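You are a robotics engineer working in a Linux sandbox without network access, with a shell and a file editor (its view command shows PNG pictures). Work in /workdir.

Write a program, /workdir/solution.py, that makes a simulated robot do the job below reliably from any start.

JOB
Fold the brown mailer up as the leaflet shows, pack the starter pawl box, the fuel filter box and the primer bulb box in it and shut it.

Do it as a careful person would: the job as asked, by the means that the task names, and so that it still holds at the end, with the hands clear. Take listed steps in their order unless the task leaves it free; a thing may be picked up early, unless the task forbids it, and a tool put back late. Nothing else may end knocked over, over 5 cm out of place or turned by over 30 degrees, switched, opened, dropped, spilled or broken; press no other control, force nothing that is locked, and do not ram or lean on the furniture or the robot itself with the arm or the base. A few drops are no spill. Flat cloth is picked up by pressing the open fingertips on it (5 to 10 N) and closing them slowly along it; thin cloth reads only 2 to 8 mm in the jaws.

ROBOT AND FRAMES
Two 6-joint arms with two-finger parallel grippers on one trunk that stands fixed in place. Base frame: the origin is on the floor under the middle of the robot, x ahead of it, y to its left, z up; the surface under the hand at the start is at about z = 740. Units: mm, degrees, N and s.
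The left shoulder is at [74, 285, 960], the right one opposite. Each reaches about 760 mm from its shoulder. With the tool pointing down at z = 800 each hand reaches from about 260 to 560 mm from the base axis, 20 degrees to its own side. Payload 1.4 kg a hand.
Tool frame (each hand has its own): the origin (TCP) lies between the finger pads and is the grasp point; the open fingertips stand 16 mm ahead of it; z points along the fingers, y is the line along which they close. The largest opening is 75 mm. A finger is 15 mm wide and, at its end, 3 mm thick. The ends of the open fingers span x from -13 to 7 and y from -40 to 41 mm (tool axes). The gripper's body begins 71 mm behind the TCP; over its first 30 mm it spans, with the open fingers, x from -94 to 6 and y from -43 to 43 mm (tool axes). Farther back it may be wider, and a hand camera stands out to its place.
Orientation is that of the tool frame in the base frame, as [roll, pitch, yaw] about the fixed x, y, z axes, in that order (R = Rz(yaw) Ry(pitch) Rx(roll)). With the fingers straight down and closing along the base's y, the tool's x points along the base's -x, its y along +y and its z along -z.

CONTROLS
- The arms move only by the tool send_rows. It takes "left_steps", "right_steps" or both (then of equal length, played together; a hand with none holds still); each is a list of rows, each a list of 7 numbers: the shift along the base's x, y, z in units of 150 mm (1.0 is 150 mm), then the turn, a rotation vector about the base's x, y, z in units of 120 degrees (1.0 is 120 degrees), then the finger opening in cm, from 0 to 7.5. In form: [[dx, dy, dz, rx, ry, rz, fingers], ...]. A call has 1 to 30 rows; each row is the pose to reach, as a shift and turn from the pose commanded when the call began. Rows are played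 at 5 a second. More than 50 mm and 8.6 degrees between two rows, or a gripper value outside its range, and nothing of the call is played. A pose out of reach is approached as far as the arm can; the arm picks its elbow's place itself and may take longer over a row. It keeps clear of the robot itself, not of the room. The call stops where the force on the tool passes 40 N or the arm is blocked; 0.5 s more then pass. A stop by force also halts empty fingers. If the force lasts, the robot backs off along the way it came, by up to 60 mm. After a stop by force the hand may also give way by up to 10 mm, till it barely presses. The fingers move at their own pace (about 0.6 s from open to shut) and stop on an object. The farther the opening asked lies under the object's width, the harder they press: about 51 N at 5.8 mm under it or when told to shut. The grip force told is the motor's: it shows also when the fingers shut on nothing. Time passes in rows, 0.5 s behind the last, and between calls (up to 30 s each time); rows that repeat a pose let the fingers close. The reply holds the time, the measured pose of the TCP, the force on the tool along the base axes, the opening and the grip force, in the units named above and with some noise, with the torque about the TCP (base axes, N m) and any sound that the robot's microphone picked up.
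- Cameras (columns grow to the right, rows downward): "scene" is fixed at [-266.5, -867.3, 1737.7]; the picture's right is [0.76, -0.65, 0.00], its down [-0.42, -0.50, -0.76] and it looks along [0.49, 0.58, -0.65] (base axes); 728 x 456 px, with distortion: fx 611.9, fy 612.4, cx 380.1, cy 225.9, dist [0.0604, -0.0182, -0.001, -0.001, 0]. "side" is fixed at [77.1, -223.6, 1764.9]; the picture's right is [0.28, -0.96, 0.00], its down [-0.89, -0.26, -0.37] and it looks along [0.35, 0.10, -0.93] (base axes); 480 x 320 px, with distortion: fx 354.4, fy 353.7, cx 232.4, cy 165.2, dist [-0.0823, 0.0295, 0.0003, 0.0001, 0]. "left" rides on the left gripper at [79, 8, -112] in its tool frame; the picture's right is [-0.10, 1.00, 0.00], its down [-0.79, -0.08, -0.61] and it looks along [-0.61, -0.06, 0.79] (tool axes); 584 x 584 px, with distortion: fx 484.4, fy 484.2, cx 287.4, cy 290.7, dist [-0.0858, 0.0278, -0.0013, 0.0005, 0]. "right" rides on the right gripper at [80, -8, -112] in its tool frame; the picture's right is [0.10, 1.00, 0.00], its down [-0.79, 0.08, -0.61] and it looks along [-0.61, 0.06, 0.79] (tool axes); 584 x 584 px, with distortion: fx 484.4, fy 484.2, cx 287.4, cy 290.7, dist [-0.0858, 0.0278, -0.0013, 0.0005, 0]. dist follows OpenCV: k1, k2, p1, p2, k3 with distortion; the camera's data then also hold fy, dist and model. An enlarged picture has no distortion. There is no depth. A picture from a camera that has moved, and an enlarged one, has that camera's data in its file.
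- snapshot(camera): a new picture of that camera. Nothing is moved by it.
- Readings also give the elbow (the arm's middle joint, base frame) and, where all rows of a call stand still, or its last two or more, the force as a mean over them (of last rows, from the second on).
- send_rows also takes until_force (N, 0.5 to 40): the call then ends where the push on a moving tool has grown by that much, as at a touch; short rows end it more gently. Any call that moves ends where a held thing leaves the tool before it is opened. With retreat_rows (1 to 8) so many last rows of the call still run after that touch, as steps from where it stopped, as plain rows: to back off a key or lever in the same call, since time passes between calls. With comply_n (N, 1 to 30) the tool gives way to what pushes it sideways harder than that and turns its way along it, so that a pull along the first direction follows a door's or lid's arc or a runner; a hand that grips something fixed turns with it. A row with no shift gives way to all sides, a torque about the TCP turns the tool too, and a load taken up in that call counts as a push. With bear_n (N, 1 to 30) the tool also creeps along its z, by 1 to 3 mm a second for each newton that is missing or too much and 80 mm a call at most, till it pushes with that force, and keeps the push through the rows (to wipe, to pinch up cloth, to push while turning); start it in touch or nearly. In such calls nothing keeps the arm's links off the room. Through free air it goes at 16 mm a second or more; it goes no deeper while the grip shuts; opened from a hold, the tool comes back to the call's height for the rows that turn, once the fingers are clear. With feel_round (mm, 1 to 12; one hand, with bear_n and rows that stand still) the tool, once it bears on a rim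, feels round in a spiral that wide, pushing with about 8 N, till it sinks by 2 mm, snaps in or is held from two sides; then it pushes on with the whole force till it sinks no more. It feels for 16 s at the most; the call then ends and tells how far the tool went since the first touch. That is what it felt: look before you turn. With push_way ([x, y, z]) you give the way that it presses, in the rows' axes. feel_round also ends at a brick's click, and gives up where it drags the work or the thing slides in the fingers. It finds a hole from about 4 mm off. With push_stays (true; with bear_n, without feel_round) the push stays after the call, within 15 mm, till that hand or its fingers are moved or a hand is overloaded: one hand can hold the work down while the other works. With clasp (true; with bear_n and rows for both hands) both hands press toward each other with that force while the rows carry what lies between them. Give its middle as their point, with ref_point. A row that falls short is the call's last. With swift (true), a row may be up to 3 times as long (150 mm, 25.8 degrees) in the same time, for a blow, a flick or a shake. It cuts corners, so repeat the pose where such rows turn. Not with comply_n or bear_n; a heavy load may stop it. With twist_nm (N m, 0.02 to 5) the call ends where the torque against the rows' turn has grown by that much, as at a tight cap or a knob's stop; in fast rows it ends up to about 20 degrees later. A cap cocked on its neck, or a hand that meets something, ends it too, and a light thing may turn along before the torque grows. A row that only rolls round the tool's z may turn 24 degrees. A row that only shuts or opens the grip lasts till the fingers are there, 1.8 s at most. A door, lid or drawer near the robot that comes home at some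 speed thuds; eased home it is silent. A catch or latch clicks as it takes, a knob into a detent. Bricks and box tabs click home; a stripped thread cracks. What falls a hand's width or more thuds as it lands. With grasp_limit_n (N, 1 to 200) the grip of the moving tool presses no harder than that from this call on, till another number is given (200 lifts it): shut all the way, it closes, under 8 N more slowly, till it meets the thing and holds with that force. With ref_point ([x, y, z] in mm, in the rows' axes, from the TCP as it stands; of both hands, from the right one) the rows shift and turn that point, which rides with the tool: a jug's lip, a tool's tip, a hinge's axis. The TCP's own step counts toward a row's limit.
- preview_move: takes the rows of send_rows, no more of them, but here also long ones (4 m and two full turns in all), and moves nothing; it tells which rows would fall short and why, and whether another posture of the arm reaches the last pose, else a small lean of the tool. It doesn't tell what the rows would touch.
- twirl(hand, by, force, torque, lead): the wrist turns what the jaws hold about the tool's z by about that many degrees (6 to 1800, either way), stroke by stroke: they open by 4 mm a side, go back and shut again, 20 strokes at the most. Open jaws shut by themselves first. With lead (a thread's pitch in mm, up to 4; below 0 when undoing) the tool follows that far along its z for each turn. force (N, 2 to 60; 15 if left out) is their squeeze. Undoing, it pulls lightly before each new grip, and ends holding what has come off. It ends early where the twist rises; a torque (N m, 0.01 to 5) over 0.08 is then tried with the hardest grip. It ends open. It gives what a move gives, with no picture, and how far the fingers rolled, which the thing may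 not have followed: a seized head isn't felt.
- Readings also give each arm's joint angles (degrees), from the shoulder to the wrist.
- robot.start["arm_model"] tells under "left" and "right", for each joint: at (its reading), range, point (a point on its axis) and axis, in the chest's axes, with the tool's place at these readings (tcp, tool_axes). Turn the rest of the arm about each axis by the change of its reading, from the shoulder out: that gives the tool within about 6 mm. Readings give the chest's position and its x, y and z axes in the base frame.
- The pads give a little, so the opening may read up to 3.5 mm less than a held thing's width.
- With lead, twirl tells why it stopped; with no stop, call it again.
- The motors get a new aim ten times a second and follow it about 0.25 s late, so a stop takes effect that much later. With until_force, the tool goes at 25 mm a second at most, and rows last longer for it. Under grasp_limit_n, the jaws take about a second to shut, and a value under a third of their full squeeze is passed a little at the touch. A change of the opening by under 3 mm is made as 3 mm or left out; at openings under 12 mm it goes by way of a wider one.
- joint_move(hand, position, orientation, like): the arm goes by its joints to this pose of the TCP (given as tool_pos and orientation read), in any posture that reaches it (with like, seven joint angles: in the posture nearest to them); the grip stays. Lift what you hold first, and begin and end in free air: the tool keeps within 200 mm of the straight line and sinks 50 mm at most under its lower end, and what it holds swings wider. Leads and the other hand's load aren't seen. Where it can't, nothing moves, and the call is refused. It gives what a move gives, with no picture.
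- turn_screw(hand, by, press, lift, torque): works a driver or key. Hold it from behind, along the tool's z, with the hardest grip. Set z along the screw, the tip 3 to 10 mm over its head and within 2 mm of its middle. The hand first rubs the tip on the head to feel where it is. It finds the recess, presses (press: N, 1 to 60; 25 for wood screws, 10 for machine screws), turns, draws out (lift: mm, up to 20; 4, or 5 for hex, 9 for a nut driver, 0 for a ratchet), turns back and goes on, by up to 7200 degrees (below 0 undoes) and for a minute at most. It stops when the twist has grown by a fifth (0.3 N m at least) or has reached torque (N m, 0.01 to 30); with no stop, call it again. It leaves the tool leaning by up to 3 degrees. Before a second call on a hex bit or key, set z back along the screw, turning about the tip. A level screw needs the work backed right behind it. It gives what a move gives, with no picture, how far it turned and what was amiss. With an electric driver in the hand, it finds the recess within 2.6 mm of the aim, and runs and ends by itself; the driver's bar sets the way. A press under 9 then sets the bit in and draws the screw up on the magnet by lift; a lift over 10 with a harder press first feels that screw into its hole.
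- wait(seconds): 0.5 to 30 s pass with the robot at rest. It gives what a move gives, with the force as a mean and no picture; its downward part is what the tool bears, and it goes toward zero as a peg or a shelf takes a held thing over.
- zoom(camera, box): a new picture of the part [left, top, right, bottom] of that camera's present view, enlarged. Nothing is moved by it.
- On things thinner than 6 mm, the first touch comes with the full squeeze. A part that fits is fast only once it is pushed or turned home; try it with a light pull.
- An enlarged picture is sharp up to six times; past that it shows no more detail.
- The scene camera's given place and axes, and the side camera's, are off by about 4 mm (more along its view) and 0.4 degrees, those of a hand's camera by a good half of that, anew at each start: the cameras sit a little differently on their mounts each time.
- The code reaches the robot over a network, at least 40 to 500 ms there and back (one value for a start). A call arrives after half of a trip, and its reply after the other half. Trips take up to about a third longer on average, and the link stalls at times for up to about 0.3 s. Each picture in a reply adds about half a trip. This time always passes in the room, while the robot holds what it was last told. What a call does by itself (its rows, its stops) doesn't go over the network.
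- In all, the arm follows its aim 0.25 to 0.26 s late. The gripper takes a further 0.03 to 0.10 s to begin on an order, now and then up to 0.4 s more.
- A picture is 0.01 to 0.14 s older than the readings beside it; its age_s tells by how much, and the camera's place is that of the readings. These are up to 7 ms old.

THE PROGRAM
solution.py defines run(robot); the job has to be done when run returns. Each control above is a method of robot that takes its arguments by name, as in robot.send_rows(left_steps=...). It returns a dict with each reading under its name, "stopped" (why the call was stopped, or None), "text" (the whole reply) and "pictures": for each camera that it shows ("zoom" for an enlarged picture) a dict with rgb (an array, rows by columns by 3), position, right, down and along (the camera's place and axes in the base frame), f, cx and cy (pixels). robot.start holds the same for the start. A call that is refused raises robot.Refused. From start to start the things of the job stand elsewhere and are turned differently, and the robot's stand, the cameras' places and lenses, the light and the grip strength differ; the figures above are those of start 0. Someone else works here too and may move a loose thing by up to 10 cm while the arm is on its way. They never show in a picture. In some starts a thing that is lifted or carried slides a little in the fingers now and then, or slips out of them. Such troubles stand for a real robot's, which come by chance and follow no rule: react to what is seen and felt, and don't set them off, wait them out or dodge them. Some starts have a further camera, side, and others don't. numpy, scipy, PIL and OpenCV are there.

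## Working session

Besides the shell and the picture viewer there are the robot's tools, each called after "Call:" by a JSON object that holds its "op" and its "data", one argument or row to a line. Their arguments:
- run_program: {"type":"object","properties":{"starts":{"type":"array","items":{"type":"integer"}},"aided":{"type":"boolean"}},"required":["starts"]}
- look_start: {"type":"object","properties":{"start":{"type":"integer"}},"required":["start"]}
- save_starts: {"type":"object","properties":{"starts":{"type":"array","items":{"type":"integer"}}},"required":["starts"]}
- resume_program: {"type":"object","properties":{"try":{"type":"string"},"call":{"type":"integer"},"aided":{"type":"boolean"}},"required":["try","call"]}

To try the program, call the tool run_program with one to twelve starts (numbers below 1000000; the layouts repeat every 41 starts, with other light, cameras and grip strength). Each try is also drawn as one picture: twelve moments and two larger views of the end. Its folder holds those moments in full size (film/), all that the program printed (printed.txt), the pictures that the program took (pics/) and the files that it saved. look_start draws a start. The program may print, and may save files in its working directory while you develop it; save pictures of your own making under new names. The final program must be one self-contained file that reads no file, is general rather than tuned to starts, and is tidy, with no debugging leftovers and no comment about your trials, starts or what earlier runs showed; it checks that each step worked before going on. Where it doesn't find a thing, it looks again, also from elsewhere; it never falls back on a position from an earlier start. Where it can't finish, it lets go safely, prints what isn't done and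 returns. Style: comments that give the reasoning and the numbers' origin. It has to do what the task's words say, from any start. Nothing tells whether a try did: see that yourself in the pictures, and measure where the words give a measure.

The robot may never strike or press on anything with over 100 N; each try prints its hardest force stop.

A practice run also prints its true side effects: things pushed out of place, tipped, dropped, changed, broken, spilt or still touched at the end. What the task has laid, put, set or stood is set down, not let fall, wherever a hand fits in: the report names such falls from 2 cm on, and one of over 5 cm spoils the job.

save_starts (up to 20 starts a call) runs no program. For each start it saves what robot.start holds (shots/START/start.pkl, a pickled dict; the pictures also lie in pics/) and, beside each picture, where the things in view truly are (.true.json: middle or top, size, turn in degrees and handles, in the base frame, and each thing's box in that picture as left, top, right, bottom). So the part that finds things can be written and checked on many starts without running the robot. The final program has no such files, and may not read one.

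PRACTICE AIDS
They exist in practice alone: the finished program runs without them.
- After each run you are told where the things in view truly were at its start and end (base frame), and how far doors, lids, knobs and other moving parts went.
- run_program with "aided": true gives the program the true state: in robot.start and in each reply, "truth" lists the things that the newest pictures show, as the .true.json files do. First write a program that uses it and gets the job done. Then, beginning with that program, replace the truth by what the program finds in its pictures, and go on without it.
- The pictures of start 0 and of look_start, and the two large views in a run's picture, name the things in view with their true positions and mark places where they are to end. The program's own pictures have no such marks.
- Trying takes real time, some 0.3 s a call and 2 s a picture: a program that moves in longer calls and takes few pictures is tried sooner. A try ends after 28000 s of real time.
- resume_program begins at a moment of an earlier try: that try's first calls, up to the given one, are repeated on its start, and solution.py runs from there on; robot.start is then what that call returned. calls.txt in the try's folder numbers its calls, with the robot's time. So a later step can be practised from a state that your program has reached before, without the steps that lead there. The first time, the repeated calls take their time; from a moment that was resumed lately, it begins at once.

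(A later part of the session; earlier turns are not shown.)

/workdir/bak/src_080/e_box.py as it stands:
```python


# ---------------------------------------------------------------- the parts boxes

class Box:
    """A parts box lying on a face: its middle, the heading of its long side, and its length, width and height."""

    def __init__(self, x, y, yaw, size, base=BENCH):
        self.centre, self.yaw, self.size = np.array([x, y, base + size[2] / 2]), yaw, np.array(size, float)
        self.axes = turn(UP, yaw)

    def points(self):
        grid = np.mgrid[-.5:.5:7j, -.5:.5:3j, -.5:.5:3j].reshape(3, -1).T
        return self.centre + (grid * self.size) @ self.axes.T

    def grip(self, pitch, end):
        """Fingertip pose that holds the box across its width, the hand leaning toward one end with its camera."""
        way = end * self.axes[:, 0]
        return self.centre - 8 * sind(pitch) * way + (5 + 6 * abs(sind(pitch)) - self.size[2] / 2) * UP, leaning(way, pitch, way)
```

```bash
cd /workdir; cat src/e_box.py src/f_job.py
```

```text
# ---------------------------------------------------------------- the parts boxes

# Colour, and length, width and height as measured in pictures.
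PARTS = {"starter pawl box": (YELLOW, (85, 26, 22)), "fuel filter box": (BLUE, (70, 34, 24)), "primer bulb box": (GREEN, (60, 40, 20))}
CUBE = np.array([np.roll([(side, a, b) for a, b in ((-.5, -.5), (-.5, .5), (.5, .5), (.5, -.5))], k, 1) for k in range(3) for side in (-.5, .5)])


class Box:
    """A parts box lying on a face: its middle, the heading of its long side, and its length, width and height."""

    def __init__(self, x, y, yaw, size, base=BENCH):
        self.centre, self.yaw, self.size = np.array([x, y, base + size[2] / 2]), yaw, np.array(size, float)
        self.axes = turn(UP, yaw)

    def points(self):
        grid = np.mgrid[-.5:.5:7j, -.5:.5:3j, -.5:.5:3j].reshape(3, -1).T
        return self.centre + (grid * self.size) @ self.axes.T

    def faces(self):
        return list(self.centre + (CUBE * self.size) @ self.axes.T)

    def grip(self, pitch, end):
        """Fingertip pose that holds the box across its width, the hand leaning toward one end with its camera."""
        way = end * self.axes[:, 0]
        return self.centre - 8 * sind(pitch) * way + (5 + 6 * abs(sind(pitch)) - self.size[2] / 2) * UP, leaning(way, pitch, way)


# ---------------------------------------------------------------- finding things

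class Evidence:
    """The pixels of a view that show a thing and those that show something else; the rest tells nothing."""

    def __init__(self, view, inside, outside):
        self.view = view
        self.known = ((inside | outside) & ~view.hidden).astype(np.float32)
        self.inside = (inside & ~view.hidden).astype(np.float32)

    def error(self, faces):
        return self.view.silhouette(faces) * self.known / 255 - self.inside


def mismatch(evidence, shape):
    """How many pixels speak against the shape's silhouette."""
    faces = shape.faces()
    return sum(cv2.norm(e.error(faces), cv2.NORM_L1) for e in evidence)


def fit_shape(evidence, make, start, spread, blurs=(16, 8, 4, 2)):
    """Adjust the numbers from which `make` builds a shape until its silhouettes match. Gives them and their uncertainty.

    The numbers are in mm and degrees. Each pass blurs the differences less, so the first draws from afar and the last is exact.
    """
    start, spread = np.array(start, float), np.array(spread, float)
    x = start.copy()

    def errors(x, blur):
        faces = make(x).faces()
        small = (cv2.resize(e.error(faces), None, fx=1 / blur, fy=1 / blur, interpolation=cv2.INTER_AREA) for e in evidence)
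        return np.concatenate([cv2.GaussianBlur(image, (5, 5), 1).ravel() for image in small])

    for blur in blurs:
        for _ in range(8):
            e, probe = errors(x, blur), blur / 2
            J = np.stack([(errors(x + probe * d, blur) - errors(x - probe * d, blur)) / (2 * probe) for d in np.eye(len(x))], 1)
            information = 4 * J.T @ J + np.diag(spread ** -2.0)
            change = -np.linalg.solve(information, 4 * J.T @ e + (x - start) / spread ** 2)
            x += change * min(1, 2 * blur / max(abs(change).max(), 1e-9))
            if abs(change).max() < blur / 8:
                break
    return x, np.sqrt(np.diag(np.linalg.inv(information)))


class Chart:
    """The bench seen from above, in cells of 5 mm."""

    CELL, CORNER = 5.0, np.array([-150.0, -900.0])
    POINTS = np.dstack([*np.mgrid[-150:1000:CELL, -900:900:CELL], np.full((230, 360), BENCH)])

    @classmethod
    def draw(cls, faces, wider=0.0):
        """The cells under these outlines."""
        mask = np.zeros(cls.POINTS.shape[:2], np.uint8)
        for face in faces:
            cv2.fillPoly(mask, [np.round((np.asarray(face)[:, :2] - cls.CORNER) / cls.CELL).astype(np.int32)[:, ::-1].copy()], 1)
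        return cls.distance(mask) <= wider if wider else mask > 0

    @classmethod
    def distance(cls, cells):
        """How far each cell is from the nearest of these."""
        return cv2.distanceTransform((cells == 0).astype(np.uint8), cv2.DIST_L2, 5) * cls.CELL

    @classmethod
    def read(cls, cells, X):
        index = np.round((np.asarray(X)[..., :2] - cls.CORNER) / cls.CELL).astype(int)
        return cells[np.clip(index[..., 0], 0, len(cells) - 1), np.clip(index[..., 1], 0, cells.shape[1] - 1)]


def find_blank(views):
    """The flat blank's rough place: where its outline covers most brown and least teal, and has teal round it."""
    seen = [view.kind_at(Chart.POINTS) for view in views]
    card, teal = (sum(kinds == kind for kinds in seen) for kind in (CARD, TEAL))
    votes = ((card - teal) / np.maximum(card + teal, 1)).astype(np.float32)
    middle, best = Chart.POINTS[115, 180], (0, None)
    for yaw in range(0, 360, 5):
        outline = Chart.draw(Mailer(*middle[:2], yaw).faces())
        rim = (Chart.distance(outline) < 50) & ~outline
        around = (slice(45, 186), slice(110, 251))
        score = (cv2.filter2D(votes, -1, outline[around].astype(np.float32), borderType=cv2.BORDER_CONSTANT) / outline.sum()
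                 - cv2.filter2D(votes, -1, rim[around].astype(np.float32), borderType=cv2.BORDER_CONSTANT) / rim.sum())
        cell = np.unravel_index(score.argmax(), score.shape)
        best = max(best, (score[cell], Mailer(*Chart.POINTS[cell][:2], yaw)), key=lambda b: b[0])
    return best[1] if best[0] > .9 else None


def colour_patches(view, colour):
    """Patches of a box's colour, largest first: each one's area in square mm, its place and its pixels."""
    pixels = (view.kind == colour) & ~view.hidden
    count, labels = cv2.connectedComponents(cv2.dilate(pixels.astype(np.uint8), np.ones((13, 13), np.uint8)))
    patches = []
    for k in range(1, count):
        patch = np.argwhere(pixels & (labels == k))[:, ::-1]
        place = view.on_level([patch.mean(0)], BENCH + 15)[0]
        area = len(patch) * (np.linalg.norm(place - view.C) / view.K[0, 0]) ** 2
        if len(patch) > 30 and 250 < area < 6000 and place[0] < 850:
            patches.append((area, place, patch))
    return sorted(patches, key=lambda p: -p[0])


def find_box(views, key):
    """Fit a box to its colour patches on the bench. None if the views do not show it."""
    colour, size = PARTS[key]
    patches = [(*patch, view) for view in views for patch in colour_patches(view, colour)]
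    for _, place, _, _ in sorted(patches, key=lambda p: -p[0])[:3]:
        evidence = []
        for _, other, pixels, view in patches:
            if np.linalg.norm(other - place) < 60:
                near = np.zeros(view.kind.shape, np.uint8)
                cv2.fillConvexPoly(near, cv2.convexHull(pixels.astype(np.int32)), 1)
                near = cv2.dilate(near, np.ones((15, 15), np.uint8)) > 0
                evidence.append(Evidence(view, near & (view.kind != TEAL) & (view.kind != CARD), (view.kind == TEAL) | (view.kind == CARD) & ~near))
        yaw = min(range(0, 180, 15), key=lambda yaw: mismatch(evidence, Box(*place[:2], yaw, size)))
        numbers, _ = fit_shape(evidence, lambda x: Box(*x, size), [*place[:2], yaw], [50, 50, 50], (8, 4, 2))
        box = Box(*numbers, size)
        box.fit = mismatch(evidence, box) / sum(e.inside.sum() for e in evidence)
        if box.fit < .4:
            return box
    return None


class Bench:
    """Where the bench top is, how far each cell of it is from the edge, and how far from the things that stand on it."""

    def __init__(self, hand_views, room_views, loose):
        close, far = (np.array([view.kind_at(Chart.POINTS) for view in views]) for views in (hand_views, room_views))
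        teal, seen = (close == TEAL).any(0), (close >= 0).any(0)
        patches = cv2.morphologyEx((teal | (far == TEAL).any(0)).astype(np.uint8), cv2.MORPH_OPEN, np.ones((5, 5), np.uint8))
        _, labels, stats, _ = cv2.connectedComponentsWithStats(patches)
        corners = cv2.convexHull(np.argwhere((stats[:, 4] > 1000)[labels] & (labels > 0)).astype(np.int32))[:, 0]
        top = Chart.draw([Chart.POINTS[tuple(corners.T)]])
        self.inland = Chart.distance(~top) - Chart.distance(top)
        covered = Chart.draw([face for thing in loose for face in thing.faces()], 35)
        things = seen & ~teal & ~covered & (self.inland > 30)
        self.free = Chart.distance(cv2.morphologyEx(things.astype(np.uint8), cv2.MORPH_OPEN, np.ones((5, 5), np.uint8)))


# ---------------------------------------------------------------- the job

POKE = 4.0  # the opening for pushing: nearly shut, but with no squeeze that could nip the card
TOUCH = 5.0  # from the middle of the fingertips to the middle plane of a panel that they push


def leaning(way, degrees, camera):
    """Tool axes for a hand that leans from its fingertips toward `way`, with its camera on the side `camera`."""
    return tool_axes(-cosd(degrees) * UP - sind(degrees) * unit(way), x=camera)


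class Crease:
    """A panel's crease. Places are given by how far out from it they are and how far above the parent's outer face."""

    def __init__(self, mailer, panel, aside=0.0):
        parent, point, outward, _ = PANELS[panel]
        R, shift = mailer.frames()[parent]
        self.out, self.up, self.along = R @ [*outward, 0], R[:, 2], R @ [abs(outward[1]), abs(outward[0]), 0]
        self.origin = shift + R @ [*point, 0] + aside * self.along

    def leaning(self, degrees):
        """Tool axes for a hand that leans outward, square to the crease, with its camera toward the robot."""
        return leaning(self.out, degrees, self.along * np.sign(self.along @ BACKWARD))

    def at(self, out, up):
        return self.origin + self.way(out, up)

    def way(self, out, up):
        return out * self.out + up * self.up

    def polar(self, radius, angle, behind=0.0):
        """A point on the panel when bent by `angle`, or `behind` its middle plane on the outer side."""
        return self.at(0, MID) + self.turned(radius, behind, angle)

    def turned(self, radial, behind, angle):
        return self.way(radial * cosd(angle) + behind * sind(angle), radial * sind(angle) - behind * cosd(angle))

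    def angle_at(self, P, behind=0.0):
        """How far the panel is bent when it touches P."""
        d = P - self.at(0, MID)
        out, up = d @ self.out, d @ self.up
        return wrap(np.degrees(np.arctan2(up, out) + np.arcsin(behind / max(np.hypot(out, up), 10))) - 90) + 90


def sighting(side, camera, target, over=28, way=None):
    """The step that puts a hand's camera at one point and has it see another, `over` degrees off the fingers' line.

    The fingertips show at 32 degrees, so less than that is seen whole. The camera stands on the side `way` of the hand.
    """
    sight = unit(np.subtract(target, camera))
    R = tool_axes(sight, x=-UP if way is None else way) @ turn([0, 1, 0], over)
    return Step(camera - R @ [80, 8 * side, -128], R, OPEN)


class Job:
    def __init__(self, robot):
        self.rig = Rig(robot)
        self.mailer = self.bench = None
        self.samples, self.boxes = [], {}
        self.station = Mailer(405, 0, -90)

    def rest(self, name):
        """Where a hand waits: high on its own side, its camera on the place where the mailer is finished."""
        side = self.rig.arms[name].side
        return sighting(side, self.station.at(-330 * side, -50, 370), self.station.at(0, 15, 45), 25)

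    def park(self, *names):
        for name in names:
            self.travel(name, self.rest(name))

    def off_things(self, points):
        """Distance from the things on the bench that are not part of the job. The tallest, the leaflet, leans away."""
        return Chart.read(self.bench.free, points) + .25 * (points[:, 2] - BENCH)

    def room(self, name, opening):
        """A function that tells how much room (mm) the arm has at given joint angles."""
        arm, other = self.rig.arms[name], self.rig.arms[partner(name)]
        things = cKDTree(np.vstack([self.mailer.points()] + [box.points() for box in self.boxes.values()]))
        others, sizes = map(np.concatenate, zip(*(arm_balls(other.side, q, other.gap) for q in (other.q, other.aim))))

        def room(q):
            centres, radii = arm_balls(arm.side, q + arm.model.zero, opening)
            centres = centres + arm.model.pose(q)[0] - chain(arm.side, q + arm.model.zero)[0]
            apart = np.linalg.norm(centres[:, None] - others, axis=2) - sizes - 15
            free = np.min([things.query(centres)[0], centres[:, 2] - BENCH, apart.min(1), self.off_things(centres)], 0)
            return min((free - radii).min(), body_clearance(arm.side, q) + 5)
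        return room

    def travel(self, name, step, pause=0):
        """Go through free air to `step`, by the shortest of a few routes that keeps clear of everything known."""
        arm = self.rig.arms[name]
        ends = self.rig.leg(name, step)
        room = self.room(name, max(end.opening for end in ends))
        first, last = (self.rig.solve(name, end.P, end.R) for end in ends)

        def detours(end):
            steps = [Step(end.P + shift, end.R, end.opening) for up in (0, 45, 100, 170)
                     for shift in ([0, 0, up], [-60, 0, up], [0, 90 * arm.side, up], [-90, 120 * arm.side, up])]
            return [(s, q) for s in steps for q in [arm.model.joints(s.P, s.R)] if margin(q) > 0]

        def least(a, b, enough=20.0):
            """The least room on a leg; near the route's ends no more is asked than they have themselves."""
            count = int(np.degrees(abs(b - a).max()) / 4) + 2
            return min(min(room(q), enough) - min(enough, *(r + 1.5 * np.degrees(abs(q - end).max()) for r, end in tight))
                       for q in np.linspace(a, b, count))

        tight = [(room(q), q) for q in (first, last)]
        starts, goals = ([(s, q, least(q, end)) for s, q in detours(e)] for e, end in zip(ends, (first, last)))
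        routes = sorted(((a, b) for a in starts for b in goals), key=lambda r: np.abs(np.diff([first, r[0][1], r[1][1], last], axis=0)).max(1).sum()
                        + 1e-4 * np.linalg.norm([r[0][0].P - ends[0].P, r[1][0].P - ends[1].P]))
        best = -np.inf, [ends[1]]
        for a, b in routes:
            score = min(a[2], b[2])
            if score > best[0]:
                score = min(score, least(a[1], b[1]))
                best = max(best, (score, [s for s, end in zip((a[0], b[0]), ends) if any(s.P != end.P)] + [ends[1]]), key=lambda r: r[0])
            if best[0] > -2:
                break
        self.log('travel', name, best[0], len(best[1]), [r for r, q in tight])
        self.rig.move(**{name: best[1]}, by_joints=True, speed=40, pause=pause)

    def hand_view(self, name):
        arm, other = self.rig.arms[name], self.rig.arms[partner(name)]
        view = View(self.rig.robot.snapshot(camera=name)["pictures"][name])
        view.hide_own_fingers(*arm.read_pose, arm.gap)
        view.stance = Stance(arm, view)
        self.place_camera(view)
        view.hide_balls(*arm_balls(other.side, other.q, other.gap))
        return view

    def place_camera(self, view):
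        view.C, view.R = view.stance.camera(self.rig.arms[view.stance.name].model)

    def overview(self, rings):
        """Pictures of the bench from high above, each arm swinging round its shoulder."""
        views = []
        for outward, radius, height, pitch in rings:
            steps = {}
            for name, arm in self.rig.arms.items():
                out = heading(outward * arm.side)
                steps[name] = Step(mount_point(arm.side) * [1, 1, 0] + radius * out + (BENCH + height) * UP, leaning(-out, pitch, -out), OPEN)
                if arm.step is None:
                    self.rig.jump(name, steps[name].P + 5 * UP, steps[name].R)
            self.rig.move(**steps, by_joints=True, speed=40, pause=2)
            views += [self.hand_view(name) for name in HANDS]
        return views

    def learn_from(self, views):
        """Keep those pictures of the flat blank whose outline fits, as samples for the calibration."""
        for view in views:
            fit = camera_over_blank(view, self.mailer)
            if fit is None and (view.kind == CARD).mean() > .04:
                place, _ = fit_shape([self.card_evidence(view)], lambda x: Mailer(*x), self.mailer.place(), [40, 40, 6], (32, 16, 8))
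                fit = camera_over_blank(view, Mailer(*place))
            if fit is not None:
                self.samples.append(Sample(view, fit))

    def card_evidence(self, view):
        """Brown counts as card only in front of the bare bench: the wall and the leaflet's pictures are brown too."""
        card = view.kind == CARD
        if self.bench is not None:
            pixels = np.mgrid[4:card.shape[0]:8, 4:card.shape[1]:8][::-1].transpose(1, 2, 0)
            behind = view.on_level(pixels.reshape(-1, 2), BENCH).reshape(*pixels.shape[:2], 3)
            bare = (Chart.read(self.bench.inland, behind) > 10) & (Chart.read(self.bench.free, behind) > 5)
            card &= cv2.resize(bare.astype(np.uint8), card.shape[::-1]) > 0
        return Evidence(view, card, view.kind == TEAL)

    def take_stock(self):
        """Find the blank, the boxes and the free bench, and calibrate the arms on the blank."""
        views = self.overview([(60, 220, 240, 0), (45, 290, 330, 22), (-12, 290, 330, 22), (10, 220, 240, 0), (-35, 220, 240, 0)])
        self.rig.move(**{name: self.rest(name) for name in HANDS}, by_joints=True, speed=40, pause=2)
        views += [self.hand_view(name) for name in HANDS]
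        scene = View(self.rig.robot.snapshot(camera="scene")["pictures"]["scene"])
        self.mailer = find_blank([scene]) or find_blank(views + [scene])
        if self.mailer is None:
            raise Trouble("the flat mailer was not found")
        self.log('blank', self.mailer.place())
        self.learn_from(views)
        for last in (False, True):
            self.mailer, misfit = calibrate(self.rig.arms, self.samples, self.mailer, (10, 10, 2))
            self.log('calibrated', self.mailer.place(), ''.join(s.stance.name[0] for s in self.samples), misfit)
            for view in views:
                self.place_camera(view)
            self.boxes = {key: box for key in PARTS for box in [find_box(views, key)] if box}
            self.bench = Bench(views, [scene], [self.mailer, *self.boxes.values()])
            if not last:
                self.survey()
        self.views = views

    def survey_poses(self, name, count):
        """Hand poses that look at the flat blank and differ as much as can be in their joint angles."""
        arm, m, room = self.rig.arms[name], self.mailer, self.room(name, OPEN)
        random = np.random.default_rng(0)
        found = []
        for _ in range(4000):
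            P = m.at(random.uniform(-200, 200), random.uniform(-150, 230), random.uniform(55, 150))
            heading = np.radians(random.uniform(-120, 120) - 30 * arm.side)
            R = tool_axes([random.uniform(-.2, 1), -arm.side * random.uniform(-.3, 1.3), -1], x=[-np.cos(heading), -np.sin(heading), 0])
            camera, sight = P + R @ [80, 0, -128], R @ [-.61, 0, .79]
            body = P + np.array([[-94, 43, -87], [-94, -43, -87], [105, 0, -128], [-44, 0, -200]]) @ R.T
            if sight[2] > -.7 or body[:, 0].min() < 200 or body[:, 2].min() < BENCH + 80 or np.linalg.norm((body - m.at(0, 0))[:, :2], axis=1).max() > 300:
                continue
            seen = ((np.c_[BORDER, np.zeros(len(BORDER))][::20] - m.local(camera)) @ m.axes.T) @ np.stack([R @ [-.79, 0, -.61], R[:, 1], sight], 1)
            seen = seen[:, :2] / seen[:, 2:]
            seen = seen[(seen[:, 0] > -.55) & (seen[:, 0] < -.08) & (abs(seen[:, 1]) < .55)]
            q = arm.model.joints(P, R)
            if len(seen) >= 22 and seen.std(0).min() > .09 and margin(q) > 5 and (P[1] - m.y) * arm.side > -80 and room(q) > 25:
                found.append((q, Step(P, R, OPEN)))
            if len(found) == 80:
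                break
        joints = np.array([q for q, _ in found]) / np.radians([20, 20, 25, 30, 25, 70])
        chosen = [int(np.linalg.norm(joints - joints.mean(0), axis=1).argmin())]
        while len(chosen) < min(count, len(found)):
            chosen.append(int(np.linalg.norm(joints[:, None] - joints[chosen], axis=2).min(1).argmax()))
        return [found[i][1] for i in sorted(chosen, key=lambda i: joints[i, 5])]

    def survey(self):
        """Look at the flat blank from many hand poses, to learn from it where the hands truly are."""
        for name in HANDS:
            for step in self.survey_poses(name, 7):
                self.travel(name, step, pause=1)
                self.learn_from([self.hand_view(name)])
            self.park(name)

    def best_axes(self, name, places, choices):
        """Of several tool orientations, the one that keeps the arm farthest from its limits at all the places."""
        model = self.rig.arms[name].model
        return max(choices, key=lambda R: min(margin(model.joints(P, R)) for P in places))
```

```bash
cd /workdir; cat src/g_fold.py src/h_lid.py src/i_pack.py
```

```text
    # ------------------------------------------------------------ basic moves on the card

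    def approach(self, name, P, R, opening, height=60.0, finger=0):
        """Come over P through free air and down to just above it."""
        self.travel(name, Step(P + height * UP, R, opening, finger=finger))
        self.rig.move(**{name: Step(P + 10 * UP, finger=finger)})
        self.rig.settle(name)

    def hold(self, name, P, R, push, opening=POKE, height=90.0):
        """Come down on P and keep pressing there, so that the mailer stays put."""
        self.approach(name, P, R, opening, height)
        self.rig.move(**{name: [Step(P), Step(P, push=push)]}, speed=12, pause=1)

    def crack(self, name, crease, radius, top, squeeze, lift):
        """Bend a flat flap up by friction, so that it keeps a gap to the bench. Tells the angle it got to.

        One finger stands on the bench and presses its pad against the flap's cut edge. The pad must be nearly
        upright to meet the 3 mm edge at its foot; a lean of 4 degrees just keeps the other finger off the card.
        """
        rig, arm = self.rig, self.rig.arms[name]
        R = crease.leaning(4)
        outer = np.sign(R[:, 1] @ crease.out)
        self.approach(name, crease.at(radius + 12, 0), R, 70, 40, outer)
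        rig.move(**{name: [Step(crease.at(radius + 12, 0), push=-3 * UP, finger=outer),
                           Step(crease.at(radius, 0), push=crease.way(-squeeze, -4), finger=outer)]}, speed=8, pause=1)
        self.note('edge', name)
        best = 0.0
        for angle in np.arange(5, top + 25, 5):
            rig.move(**{name: Step(crease.polar(radius, angle, 1), push=crease.turned(-squeeze, -lift * min(1, .17 + angle / 15), angle), finger=outer)}, speed=10)
            P, R = arm.pose()
            tip = P + outer * arm.gap / 2 * R[:, 1]
            reached, held = crease.angle_at(tip, 1), np.linalg.norm(tip - crease.at(0, MID)) > radius - 14
            self.note(f'crack {angle} {reached:.0f} r{np.linalg.norm(tip - crease.at(0, MID)):.1f}', name)
            best = max(best, reached) if held else best
            if reached > top or not held:
                break
        if held:
            rig.move(**{name: [Step(crease.polar(radius, reached, 1), finger=outer), Step(crease.polar(radius + 20, reached), finger=outer)]})
        else:
            rig.move(**{name: [Step(tip + 25 * UP, finger=outer), Step(crease.at(radius + 12, (tip - crease.origin) @ UP + 30), finger=outer)]})
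        return best

    def get_under(self, name, crease, radius, depth, top, squeeze, lift):
        """Bring the shut fingertips `depth` under a flap that lies on the bench."""
        rig = self.rig
        for attempt in range(4):
            if self.crack(name, crease, radius, top, squeeze, lift) < top - 6 and attempt % 2 == 0:
                continue
            rig.move(**{name: [Step(crease.at(radius + 24, 50), crease.leaning(52), 0), Step(crease.at(radius + 17, 12))]})
            rig.move(**{name: [Step(crease.at(radius + 15, 2), push=-2 * UP), Step(crease.at(radius - depth, 2), push=crease.way(-3, -2))]}, speed=10)
            self.note('under', name)
            if rig.miss(name) @ crease.out < depth - 1:
                return
            rig.move(**{name: [Step(crease.at(radius + 15, 3)), Step(crease.at(radius + 20, 40))]})
        raise Trouble("a flap could not be lifted off the bench")

    def sweep(self, name, crease, path, moment, most=14.0):
        """Push a panel round its crease. `path` lists radius, angle and tool axes.

        The arm is soft, so each step is sent with the force that the last one turned out to need.
        """
        rig, arm = self.rig, self.rig.arms[name]
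        for radius, angle, R in path:
            normal = crease.turned(0, -1, angle)
            rig.move(**{name: Step(crease.polar(radius, angle, TOUCH), R, push=moment / radius * normal)}, speed=14)
            lag = -rig.miss(name) @ normal
            self.note(f'sweep {radius:.0f} {angle:.0f} M{moment:.0f} lag {lag:.1f} at {crease.angle_at(arm.pose()[0], TOUCH):.0f}', name)
            moment = np.clip(moment + .7 * lag / arm.give(normal) * radius, 0, most * radius)
        return crease.angle_at(arm.pose()[0], TOUCH)

    def pinch_pose(self, mailer, aside, camera):
        """Fingertips astride the standing front wall, 28 mm down from its top."""
        crease = Crease(mailer, "front", aside)
        angle = mailer.angles["front"]
        return crease.polar(35, angle), leaning(crease.out, 90 - angle, camera * crease.along)

    def carry(self, goal):
        """Take the mailer by its front wall and slide it toward `goal`, as far as one hold allows."""
        rig, m = self.rig, self.mailer
        change = np.array([goal.x - m.x, goal.y - m.y, wrap(goal.yaw - m.yaw)])
        stages = [Mailer(*([m.x, m.y, m.yaw] + f * change), m.angles) for f in np.linspace(0, 1, 11)]

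        def merit(choice):
            arm, room = rig.arms[choice[0]], []
            for stage in stages:
                q = arm.model.joints(*self.pinch_pose(stage, *choice[1:]))
                if margin(q) < 6 or body_clearance(arm.side, q) < 12 or (stage.at(0, -1) - stage.at(0, 0))[1] * arm.side < -.75:
                    break
                room.append(margin(q))
            return len(room), min(room, default=0)

        choice = max(((name, aside, camera) for name in HANDS for aside in (-45, 45) for camera in (-1, 1)), key=merit)
        name, count = choice[0], merit(choice)[0]
        poses = [self.pinch_pose(stage, *choice[1:]) for stage in stages[:count]]
        P, R = poses[0]
        self.travel(name, Step(P + 50 * UP, R, 40))
        rig.move(**{name: Step(P)})
        rig.settle(name)
        rig.move(**{name: Step(opening=0)}, grasp_limit_n=25, pause=4)
        self.note(f'pinched {choice} {count}', name)
        rig.move(**{name: [Step(P + 3 * UP, R) for P, R in poses]}, speed=18)
        rig.settle(name)
        self.note('carried', name)
        self.mailer = stages[count - 1]
        rig.move(**{name: Step(opening=30)}, pause=1)
        rig.move(**{name: Step(poses[-1][0] + 70 * UP)})
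        self.park(name)
        return count == len(stages)

    def lift_off(self, name):
        P = self.rig.arms[name].step.P
        self.rig.move(**{name: [Step(P), Step(P + 100 * UP)]})

    def pinch(self, name, start, hold, squeeze):
        """Come astride a standing panel along the fingers, shut them on it, lead it to `hold` and press there."""
        rig = self.rig
        self.travel(name, Step(start.P - 60 * start.R[:, 2], start.R, start.opening))
        rig.move(**{name: start})
        rig.move(**{name: Step(opening=0)}, grasp_limit_n=squeeze, pause=3)
        self.note('pinched', name)
        rig.move(**{name: [Step(hold.P, hold.R), hold]}, speed=14)
        self.note('holding', name)

    def let_go(self, name, opening=OPEN):
        step = self.rig.arms[name].step
        self.rig.move(**{name: [Step(step.P), Step(opening=opening), Step(), Step(), Step(step.P - 70 * step.R[:, 2])]})

    def hold_wall(self, name, low=False):
        """Hold the mailer by its front wall, near the hand's own end; that also stands the wall upright.

        A low hand leans far out and leaves the room over the mailer to the other one.
        """
        m, s = self.mailer, -self.rig.arms[name].side
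        aside, up, lean, force = (56, 44, 40, 9) if low else (65, 32, 15, 15)
        P, R = m.at(s * aside, -56.5, up), leaning(m.way(s, 0), lean, m.way(s, 0))
        self.pinch(name, Step(P + m.way(0, -up * cosd(m.angles["front"])), R, 30 if low else 50), Step(P, R, push=-force * UP), 50)
        m.angles["front"] = 90
        m.x, m.y = m.at(0, self.rig.miss(name) @ m.way(0, 1))[:2]

    def hold_lid(self, name):
        """Hold the mailer by the upper corner of its lid and press down through it, the back wall nearly upright.

        The open jaws first come round the wing, and the far finger draws it up from wherever it leans.
        """
        rig, m, s = self.rig, self.mailer, -self.rig.arms[name].side

        def grip(back, aside, up, tilt, ahead=0.0, **options):
            crease = Crease(Mailer(m.x, m.y, m.yaw, m.angles | {"back": back}), "lid", s * aside)
            R = turn(m.way(-1, 0), tilt) @ leaning(m.way(s, 0), 50, m.way(s, 0))
            return Step(crease.polar(up, m.angles["lid"]) - m.way(0, ahead), R, **options)

        wide = grip(68, 120, 62, 0, opening=OPEN)
        self.travel(name, Step(wide.P + m.way(s * 45, 0, 15), wide.R, OPEN))
        rig.move(**{name: [wide, grip(83, 120, 62, 0, 36)]}, speed=14)
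        self.note('drawn', name)
        rig.move(**{name: [grip(82, 120, 62, 6), grip(82, 68, 80, 8 - m.angles["lid"])]})
        rig.move(**{name: Step(opening=0)}, grasp_limit_n=40, pause=3)
        self.note('pinched', name)
        tilt = 3 - m.angles["lid"]
        rig.move(**{name: [grip(82, 68, 80, tilt + 5, push=-4 * UP), grip(87, 68, 80, tilt, push=-10 * UP)]}, speed=10)
        self.note('holding', name)
        m.angles["back"] = 87

    def stand_front(self, name):
        """Push the front wall upright; its worn crease then keeps it within a few degrees of that."""
        m, s = self.mailer, -self.rig.arms[name].side
        crease = Crease(m, "front", s * 70)
        self.travel(name, Step(crease.polar(42, 45, 10) + 25 * UP + m.way(0, -20), self.side_axes(name, 40, 50), 0))
        self.rig.move(**{name: [Step(crease.polar(42, 45, 8)), Step(crease.polar(42, 70, 8)), Step(crease.polar(42, 89, 7), push=crease.turned(0, -1.5, 90))]}, speed=14)
        self.note('nudged', name)
        self.rig.move(**{name: Step(crease.polar(48, 55, 8))})
        m.angles["front"] = 84

    def side_axes(self, name, lean, forward):
        """Tool axes that lean out to the hand's own side of the mailer, turned by `forward` toward its front."""
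        m, s = self.mailer, -self.rig.arms[name].side
        return leaning(m.way(s * cosd(forward), -sind(forward)), lean, m.way(-s * sind(forward), -cosd(forward)))

    def fold_ear(self, name, wall):
        """Push an ear round until it nearly lies against its wall; it springs back to about a right angle."""
        rig, m = self.rig, self.mailer
        ear = wall + "ear" + ("R" if name == "right" else "L")
        crease = Crease(m, ear, 73 if wall == "back" else -84)
        lean, forward = (50, [10, 20, 55]) if wall == "back" else (40, [0, 5, 10])
        path = [Step(crease.polar(38, a, 8), self.side_axes(name, lean, np.interp(a, [0, 70, 165], forward)), push=crease.turned(0, -f, a))
                for a, f in ((-15, 0), (10, 2), (35, 3), (60, 2.5), (85, 2), (110, 1.6), (135, 1.6), (158, 1.8))]
        start = crease.at(40, -28) + 6 * UP
        self.travel(name, Step(start + 45 * crease.out + 15 * UP, path[0].R, 0))
        rig.move(**{name: Step(start)})
        self.note('start', name)
        for step in path:
            rig.move(**{name: step}, speed=12)
            self.note(f'{ear} {crease.angle_at(rig.arms[name].pose()[0], 8):.0f}', name)
        rig.move(**{name: [Step(crease.polar(40, 140, 8)), Step(crease.polar(40, 130, 8) + 55 * UP), Step(m.at(-rig.arms[name].side * 170, -20, 110))]})
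        m.angles[ear] = 86
        self.note('done', name)

    def scoop(self, name, crease, radius, squeeze, lift):
        """Lift a flat flap by friction on its cut edge, and lean the finger until it slips underneath."""
        rig, arm = self.rig, self.rig.arms[name]
        R = crease.leaning(4)
        outer = np.sign(R[:, 1] @ crease.out)
        self.approach(name, crease.at(radius + 12, 0), R, 70, 40, outer)
        rig.move(**{name: [Step(crease.at(radius + 12, 0), push=-3 * UP, finger=outer),
                           Step(crease.at(radius, 0), push=crease.way(-squeeze, -4), finger=outer)]}, speed=8, pause=1)
        self.note('edge', name)
        for angle, lean, depth, share in ((5, 4, 0, 1), (10, 8, 1, 1), (15, 20, 4, .9), (20, 35, 12, .6), (26, 50, 22, .3)):
            rig.move(**{name: Step(crease.polar(radius - depth, angle, 1), crease.leaning(lean), finger=outer,
                                   push=crease.turned(-squeeze * share, -lift * min(1, .17 + angle / 15), angle))}, speed=14)
            self.note(f'scoop {angle}', name)
        return outer

    def raise_side(self, name):
        rig, tag = self.rig, "R" if name == "right" else "L"
        crease = Crease(self.mailer, "outer" + tag)
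        outer = self.scoop(name, crease, 130.4, 6, 2)
        rig.move(**{name: [Step(crease.polar(104, a, 1), crease.leaning(52), push=crease.turned(0, -1.5, a), finger=outer) for a in (40, 55, 70, 85)]}, speed=20)
        self.note('up', name)
        rig.move(**{name: [Step(crease.polar(r, a, 1), finger=outer) for r, a in ((105, 65), (115, 42), (160, 36))]}, speed=25)
        self.mailer.angles["outer" + tag] = 44
        self.note('back', name)

    def roll_side(self, name):
        rig, tag = self.rig, "R" if name == "right" else "L"
        crease = Crease(self.mailer, "outer" + tag, -24)

        def axes(lean):
            return crease.leaning(lean) @ turn([0, 1, 0], -22)

        inner = -np.sign(axes(0)[:, 1] @ crease.out)
        self.travel(name, Step(crease.polar(155, 28, 1), axes(48), 30, finger=inner))
        rig.move(**{name: [Step(crease.polar(108, a, 2), push=crease.turned(0, -f, a), finger=inner) for a, f in ((36, 0), (55, 1), (72, 1), (90, 1))]})
        self.note('up', name)
        for angle, lean, radius, force in ((110, 45, 42, 2.5), (130, 45, 42, 3), (150, 42, 40, 3), (180, 30, 40, 3), (205, 15, 40, 3), (230, 3, 40, 3), (255, 0, 38, 2)):
            strip = min(180, angle)
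            tip = crease.polar(63, 90) + crease.turned(7, 0, strip) + crease.turned(radius, 2, angle)
            opening = min(OPEN, (3 - (tip - crease.origin) @ crease.out) / cosd(lean)) if angle > 140 else 40
            rig.move(**{name: Step(tip, axes(lean), opening, crease.turned(0, -force, angle), inner)}, speed=12)
            self.note(f'roll {angle}', name)

    def lock_side(self, name):
        """Pinch the double wall, so that its tabs come over their slots, and drive them in. Tells the clicks heard.

        The tabs drag on the floor, so the first pinch is low down and hard. The wall then reads 9.3 mm; asking for 9
        gives a squeeze light enough for the pads to slide, and as they slide down they draw the inner wall with them.
        """
        rig, arm, tag = self.rig, self.rig.arms[name], "R" if name == "right" else "L"
        crease = Crease(self.mailer, "outer" + tag, -24)
        rig.heard.clear()
        rig.move(**{name: Step(crease.at(-13, 15), opening=32)}, speed=10)
        self.note('low', name)
        rig.move(**{name: Step(crease.at(-4, 17), opening=0)}, grasp_limit_n=200, pause=3)
        self.note(f'hard G{rig.reply[name + "_grip_force"]} o{arm.gap}', name)
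        rig.move(**{name: [Step(opening=13), Step(), Step(opening=9)]}, pause=2)
        grip = rig.reply[name + "_grip_force"]
        self.note(f'pinched G{grip} o{arm.gap}', name)
        rig.move(**{name: Step(crease.at(-4, 10), push=-min(22, 8 + .9 * grip) * UP)}, speed=12, pause=1)
        self.note('slid', name)
        P = arm.pose()[0]
        rig.move(**{name: [Step(P), Step(opening=24), Step()]})
        self.note('released', name)
        top = P + (BENCH + 66 - P[2]) * UP + 12 * crease.along - 2 * crease.out
        rig.move(**{name: [Step(P + (BENCH + 82 - P[2]) * UP), Step(top + 16 * UP, opening=0), Step()]})
        self.note('above', name)
        rig.move(**{name: [Step(top), Step(top, push=-17 * UP)]}, speed=10, pause=1)
        self.note('pressed', name)
        rig.move(**{name: [Step(top), Step(top + 40 * UP)]})
        self.mailer.angles.update({"outer" + tag: 90, "top" + tag: 90, "inner" + tag: 90, "frontear" + tag: 90, "backear" + tag: 90})

    # ------------------------------------------------------------ the lid

    def crimp(self, name, crease, R, path, gap):
        """Lead a flap round with one fingertip while the other finger stays behind the lid, then squeeze to `gap`.

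        `path` lists the flap's angle and the force it takes there.
        """
        rig, radius = self.rig, 44
        for angle, force in path:
            rig.move(**{name: Step(crease.polar(radius, angle, 3), R, radius * sind(max(angle, 90)) + 11, crease.turned(0, -force, angle),
                                   np.sign(R[:, 1] @ crease.up))}, speed=14)
            self.note(f'push {angle}', name)
        rig.move(**{name: Step(crease.at(-radius, gap / 2), opening=gap)}, grasp_limit_n=45, pause=4)
        self.note(f'crimped', name)

    def fold_wing(self, name):
        """Pushed from behind, the lid would give way before the wing; so the first bend is made by turning a pinch."""
        rig, m, s = self.rig, self.mailer, -self.rig.arms[name].side
        wing = "wing" + ("R" if name == "right" else "L")
        crease, R = Crease(m, wing, 178), leaning(m.way(s, 0), 68, m.way(s, 0))

        def pinched(angle, radius=16, **options):
            return Step(crease.polar(radius, angle), turn(cross(crease.out, crease.up), angle) @ R, **options)

        self.travel(name, pinched(0, 70, opening=50))
        rig.move(**{name: pinched(0)})
        rig.move(**{name: Step(opening=0)}, grasp_limit_n=30, pause=3)
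        self.note('pinched', name)
        for angle in (35, 70, 100, 75, 50):
            rig.move(**{name: pinched(angle)}, speed=20)
            self.note(f'turn {angle}', name)
        rig.move(**{name: [Step(opening=30), Step(), pinched(50, 72)]})
        self.note('released', name)
        crease = Crease(m, wing, 174)
        rig.move(**{name: Step(crease.at(72, 22), R, 55, finger=np.sign(R[:, 1] @ crease.up))})
        self.crimp(name, crease, R, ((30, 0), (55, 1), (80, 2), (105, 2), (125, 2), (142, 1.5)), 14)
        rig.move(**{name: Step(crease.at(-44, 33), opening=OPEN)}, pause=1)
        self.note('opened', name)
        rig.move(**{name: Step(crease.at(-44, 33) - 100 * R[:, 2])})
        m.angles[wing] = 90
        self.note('done', name)

    def tuck_crease(self, lid, aside=0.0):
        m = self.mailer
        return Crease(Mailer(m.x, m.y, m.yaw, m.angles | {"lid": lid, "back": 90}), "tuck", aside)

    def lid_axes(self, name, angle, lean=28):
        """Tool axes with the jaws along v, turned by `angle` from upright as the lid turns, and leaning a little aside."""
        m, s = self.mailer, -self.rig.arms[name].side
        return turn(m.way(1, 0), angle) @ leaning(m.way(s, 0), lean, m.way(s, 0))

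    def fold_tuck(self, name):
        rig, m = self.rig, self.mailer

        def crease(lid):
            return self.tuck_crease(lid, -30 * rig.arms[name].side)

        R, other = self.lid_axes(name, 0, 42), "left" if name == "right" else "right"
        held = rig.arms[other].pose()[0]
        self.travel(name, Step(crease(-2).polar(30, 0) - 55 * R[:, 2], R, 50))
        rig.move(**{name: Step(crease(-2).polar(30, 0))})
        rig.settle(name)
        rig.move(**{name: Step(opening=0)}, grasp_limit_n=50, pause=3)
        self.note('pinched', name)
        for angle, lid, bend, back in ((15, 0, 2, 0), (30, 0, 2.5, 0), (50, -3, 2, .7), (70, -11, 1.8, 2), (83, -24, 1.7, 3), (65, -10, .3, 0), (53, -3, 0, 0)):
            pull = crease(lid).way(0, -bend - back)
            rig.move(**{name: Step(crease(lid).polar(30, angle - lid), self.lid_axes(name, angle, 42), push=pull, moment=m.way(bend * 110, 0)),
                        other: Step(push=-(9 + back) * UP - pull)}, speed=18)
            self.note(f'turn {angle}', name, other)
        m.x, m.y = m.at(0, (rig.arms[other].pose()[0] - held) @ m.way(0, 1))[:2]
        rig.move(**{name: [Step(opening=30), Step(), Step(crease(-3).polar(80, 56))]})
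        m.angles["tuck"] = 55
        self.note('released', name)

    def hook(self, name, lid, tuck, radius, hand, bend, shut):
        """The step that has one fingertip on the tuck and the other on the lid. `bend` and `shut` are the creases' moments."""
        crease, R = self.tuck_crease(lid), self.lid_axes(name, hand)
        front = np.sign(R[:, 1] @ crease.up)
        across, tip = front * R[:, 1], crease.polar(radius, tuck, MID)
        gap = (tip - crease.at(0, 0)) @ crease.up / (across @ crease.up)
        lever = 110 + (tip - gap * across - crease.origin) @ crease.out
        on_tuck = crease.turned(0, -bend / radius, tuck)
        on_lid = max(0, shut - bend * (1 + 110 * cosd(tuck) / radius)) / lever * crease.up if shut else np.zeros(3)
        return Step(tip - 6 * R[:, 0], R, min(OPEN, gap) if shut else OPEN, on_tuck + on_lid, front, cross(gap / 2 * across, on_tuck - on_lid))

    def catch_tuck(self, name):
        rig, crease, R = self.rig, self.tuck_crease(0), self.lid_axes(name, 0)
        rig.move(**{name: Step(crease.at(48, 28), R, OPEN, finger=np.sign(R[:, 1] @ crease.up))})
        for lid, tuck, bend in ((-3.5, 54, 10), (1, 68, 70), (4, 82, 125), (4, 96, 170), (1, 110, 195)):
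            rig.move(**{name: self.hook(name, lid, tuck, 43, 0, bend, 0)}, speed=14)
            self.note(f'push {tuck}', name)
        rig.move(**{name: self.hook(name, 5, 116, 44, 0, 195, 110)}, speed=14, grasp_limit_n=200, pause=1)
        self.note('hooked', name)

    def close_lid(self, name):
        rig, m = self.rig, self.mailer
        steps = [self.hook(name, lid, tuck, radius, hand, 170, shut) for lid, tuck, radius, hand, shut in (
            (14, 114, 43, 0, 280), (24, 114, 42, 0, 370), (34, 114, 41, 0, 380), (45, 114, 39, 4, 360), (56, 114, 38, 14, 330), (67, 114, 35, 23, 300), (76, 112, 32, 28, 280))]
        crease = Crease(m, "lid")
        upper = -np.sign(self.lid_axes(name, 0)[:, 1] @ crease.up)
        for lid, hand, gap in ((78, 14, 54), (80, 0, 62), (82, -8, 75)):
            R = self.lid_axes(name, hand)
            steps.append(Step(crease.polar(66, lid, MID) - 6 * R[:, 0], R, gap, crease.turned(0, -4, lid), upper))
        rig.lead(name, steps, speed=14)
        for force in (6, 14):
            rig.move(**{name: Step(crease.polar(66, 90, MID) - 6 * R[:, 0], push=-force * UP, finger=upper)}, speed=12)
            self.note(f'press {force}', name)
        self.lift_off(name)
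        self.note('done', name)

    # ------------------------------------------------------------ the boxes

    def pick(self, name, key, pitch, end):
        rig, box = self.rig, self.boxes[key]
        P, R = box.grip(pitch, end)
        self.travel(name, Step(P + 55 * UP, R, min(OPEN, box.size[1] + 28)))
        rig.move(**{name: Step(P + 25 * UP)})
        rig.settle(name)
        rig.move(**{name: Step(P)}, speed=12)
        rig.move(**{name: Step(opening=0)}, grasp_limit_n=12, pause=4)
        self.note(f'gripped {rig.arms[name].gap}', name)
        del self.boxes[key]
        rig.move(**{name: Step(P + 30 * UP)})

    def pack(self, name, key, size, aside, tilt):
        rig, m, arm = self.rig, self.mailer, self.rig.arms[name]
        box = Box(*m.at(aside, 7)[:2], m.yaw - 90, size, BENCH + THICK)
        P, R = box.grip(37, 1)
        lean = turn(m.way(0, -1), tilt)
        P, R = box.centre + lean @ (P - box.centre) + abs(sind(tilt)) * size[1] / 2 * UP, lean @ R
        above = P + m.way(-.2 * aside, -10, 80)
        rig.move(**{name: [Step(above + m.way(-arm.side * 190, -20, -45), R), Step(above + m.way(-arm.side * 170, -20)), Step(above)]}, speed=30)
        self.note('above', name)
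        rig.move(**{name: Step(P + m.way(-.1 * aside, -3, 25))})
        rig.settle(name)
        self.note('in', name)
        rig.move(**{name: [Step(P + 4 * UP), Step(P, push=-1.5 * UP)]}, speed=10, pause=1)
        self.note('down', name)
        rig.move(**{name: Step(P, opening=size[1] + 8)}, pause=2)
        self.note('open', name)
        rig.move(**{name: [Step(P + m.way(0, -6, 28)), Step(above + 20 * UP)]})
        self.note('out', name)
```

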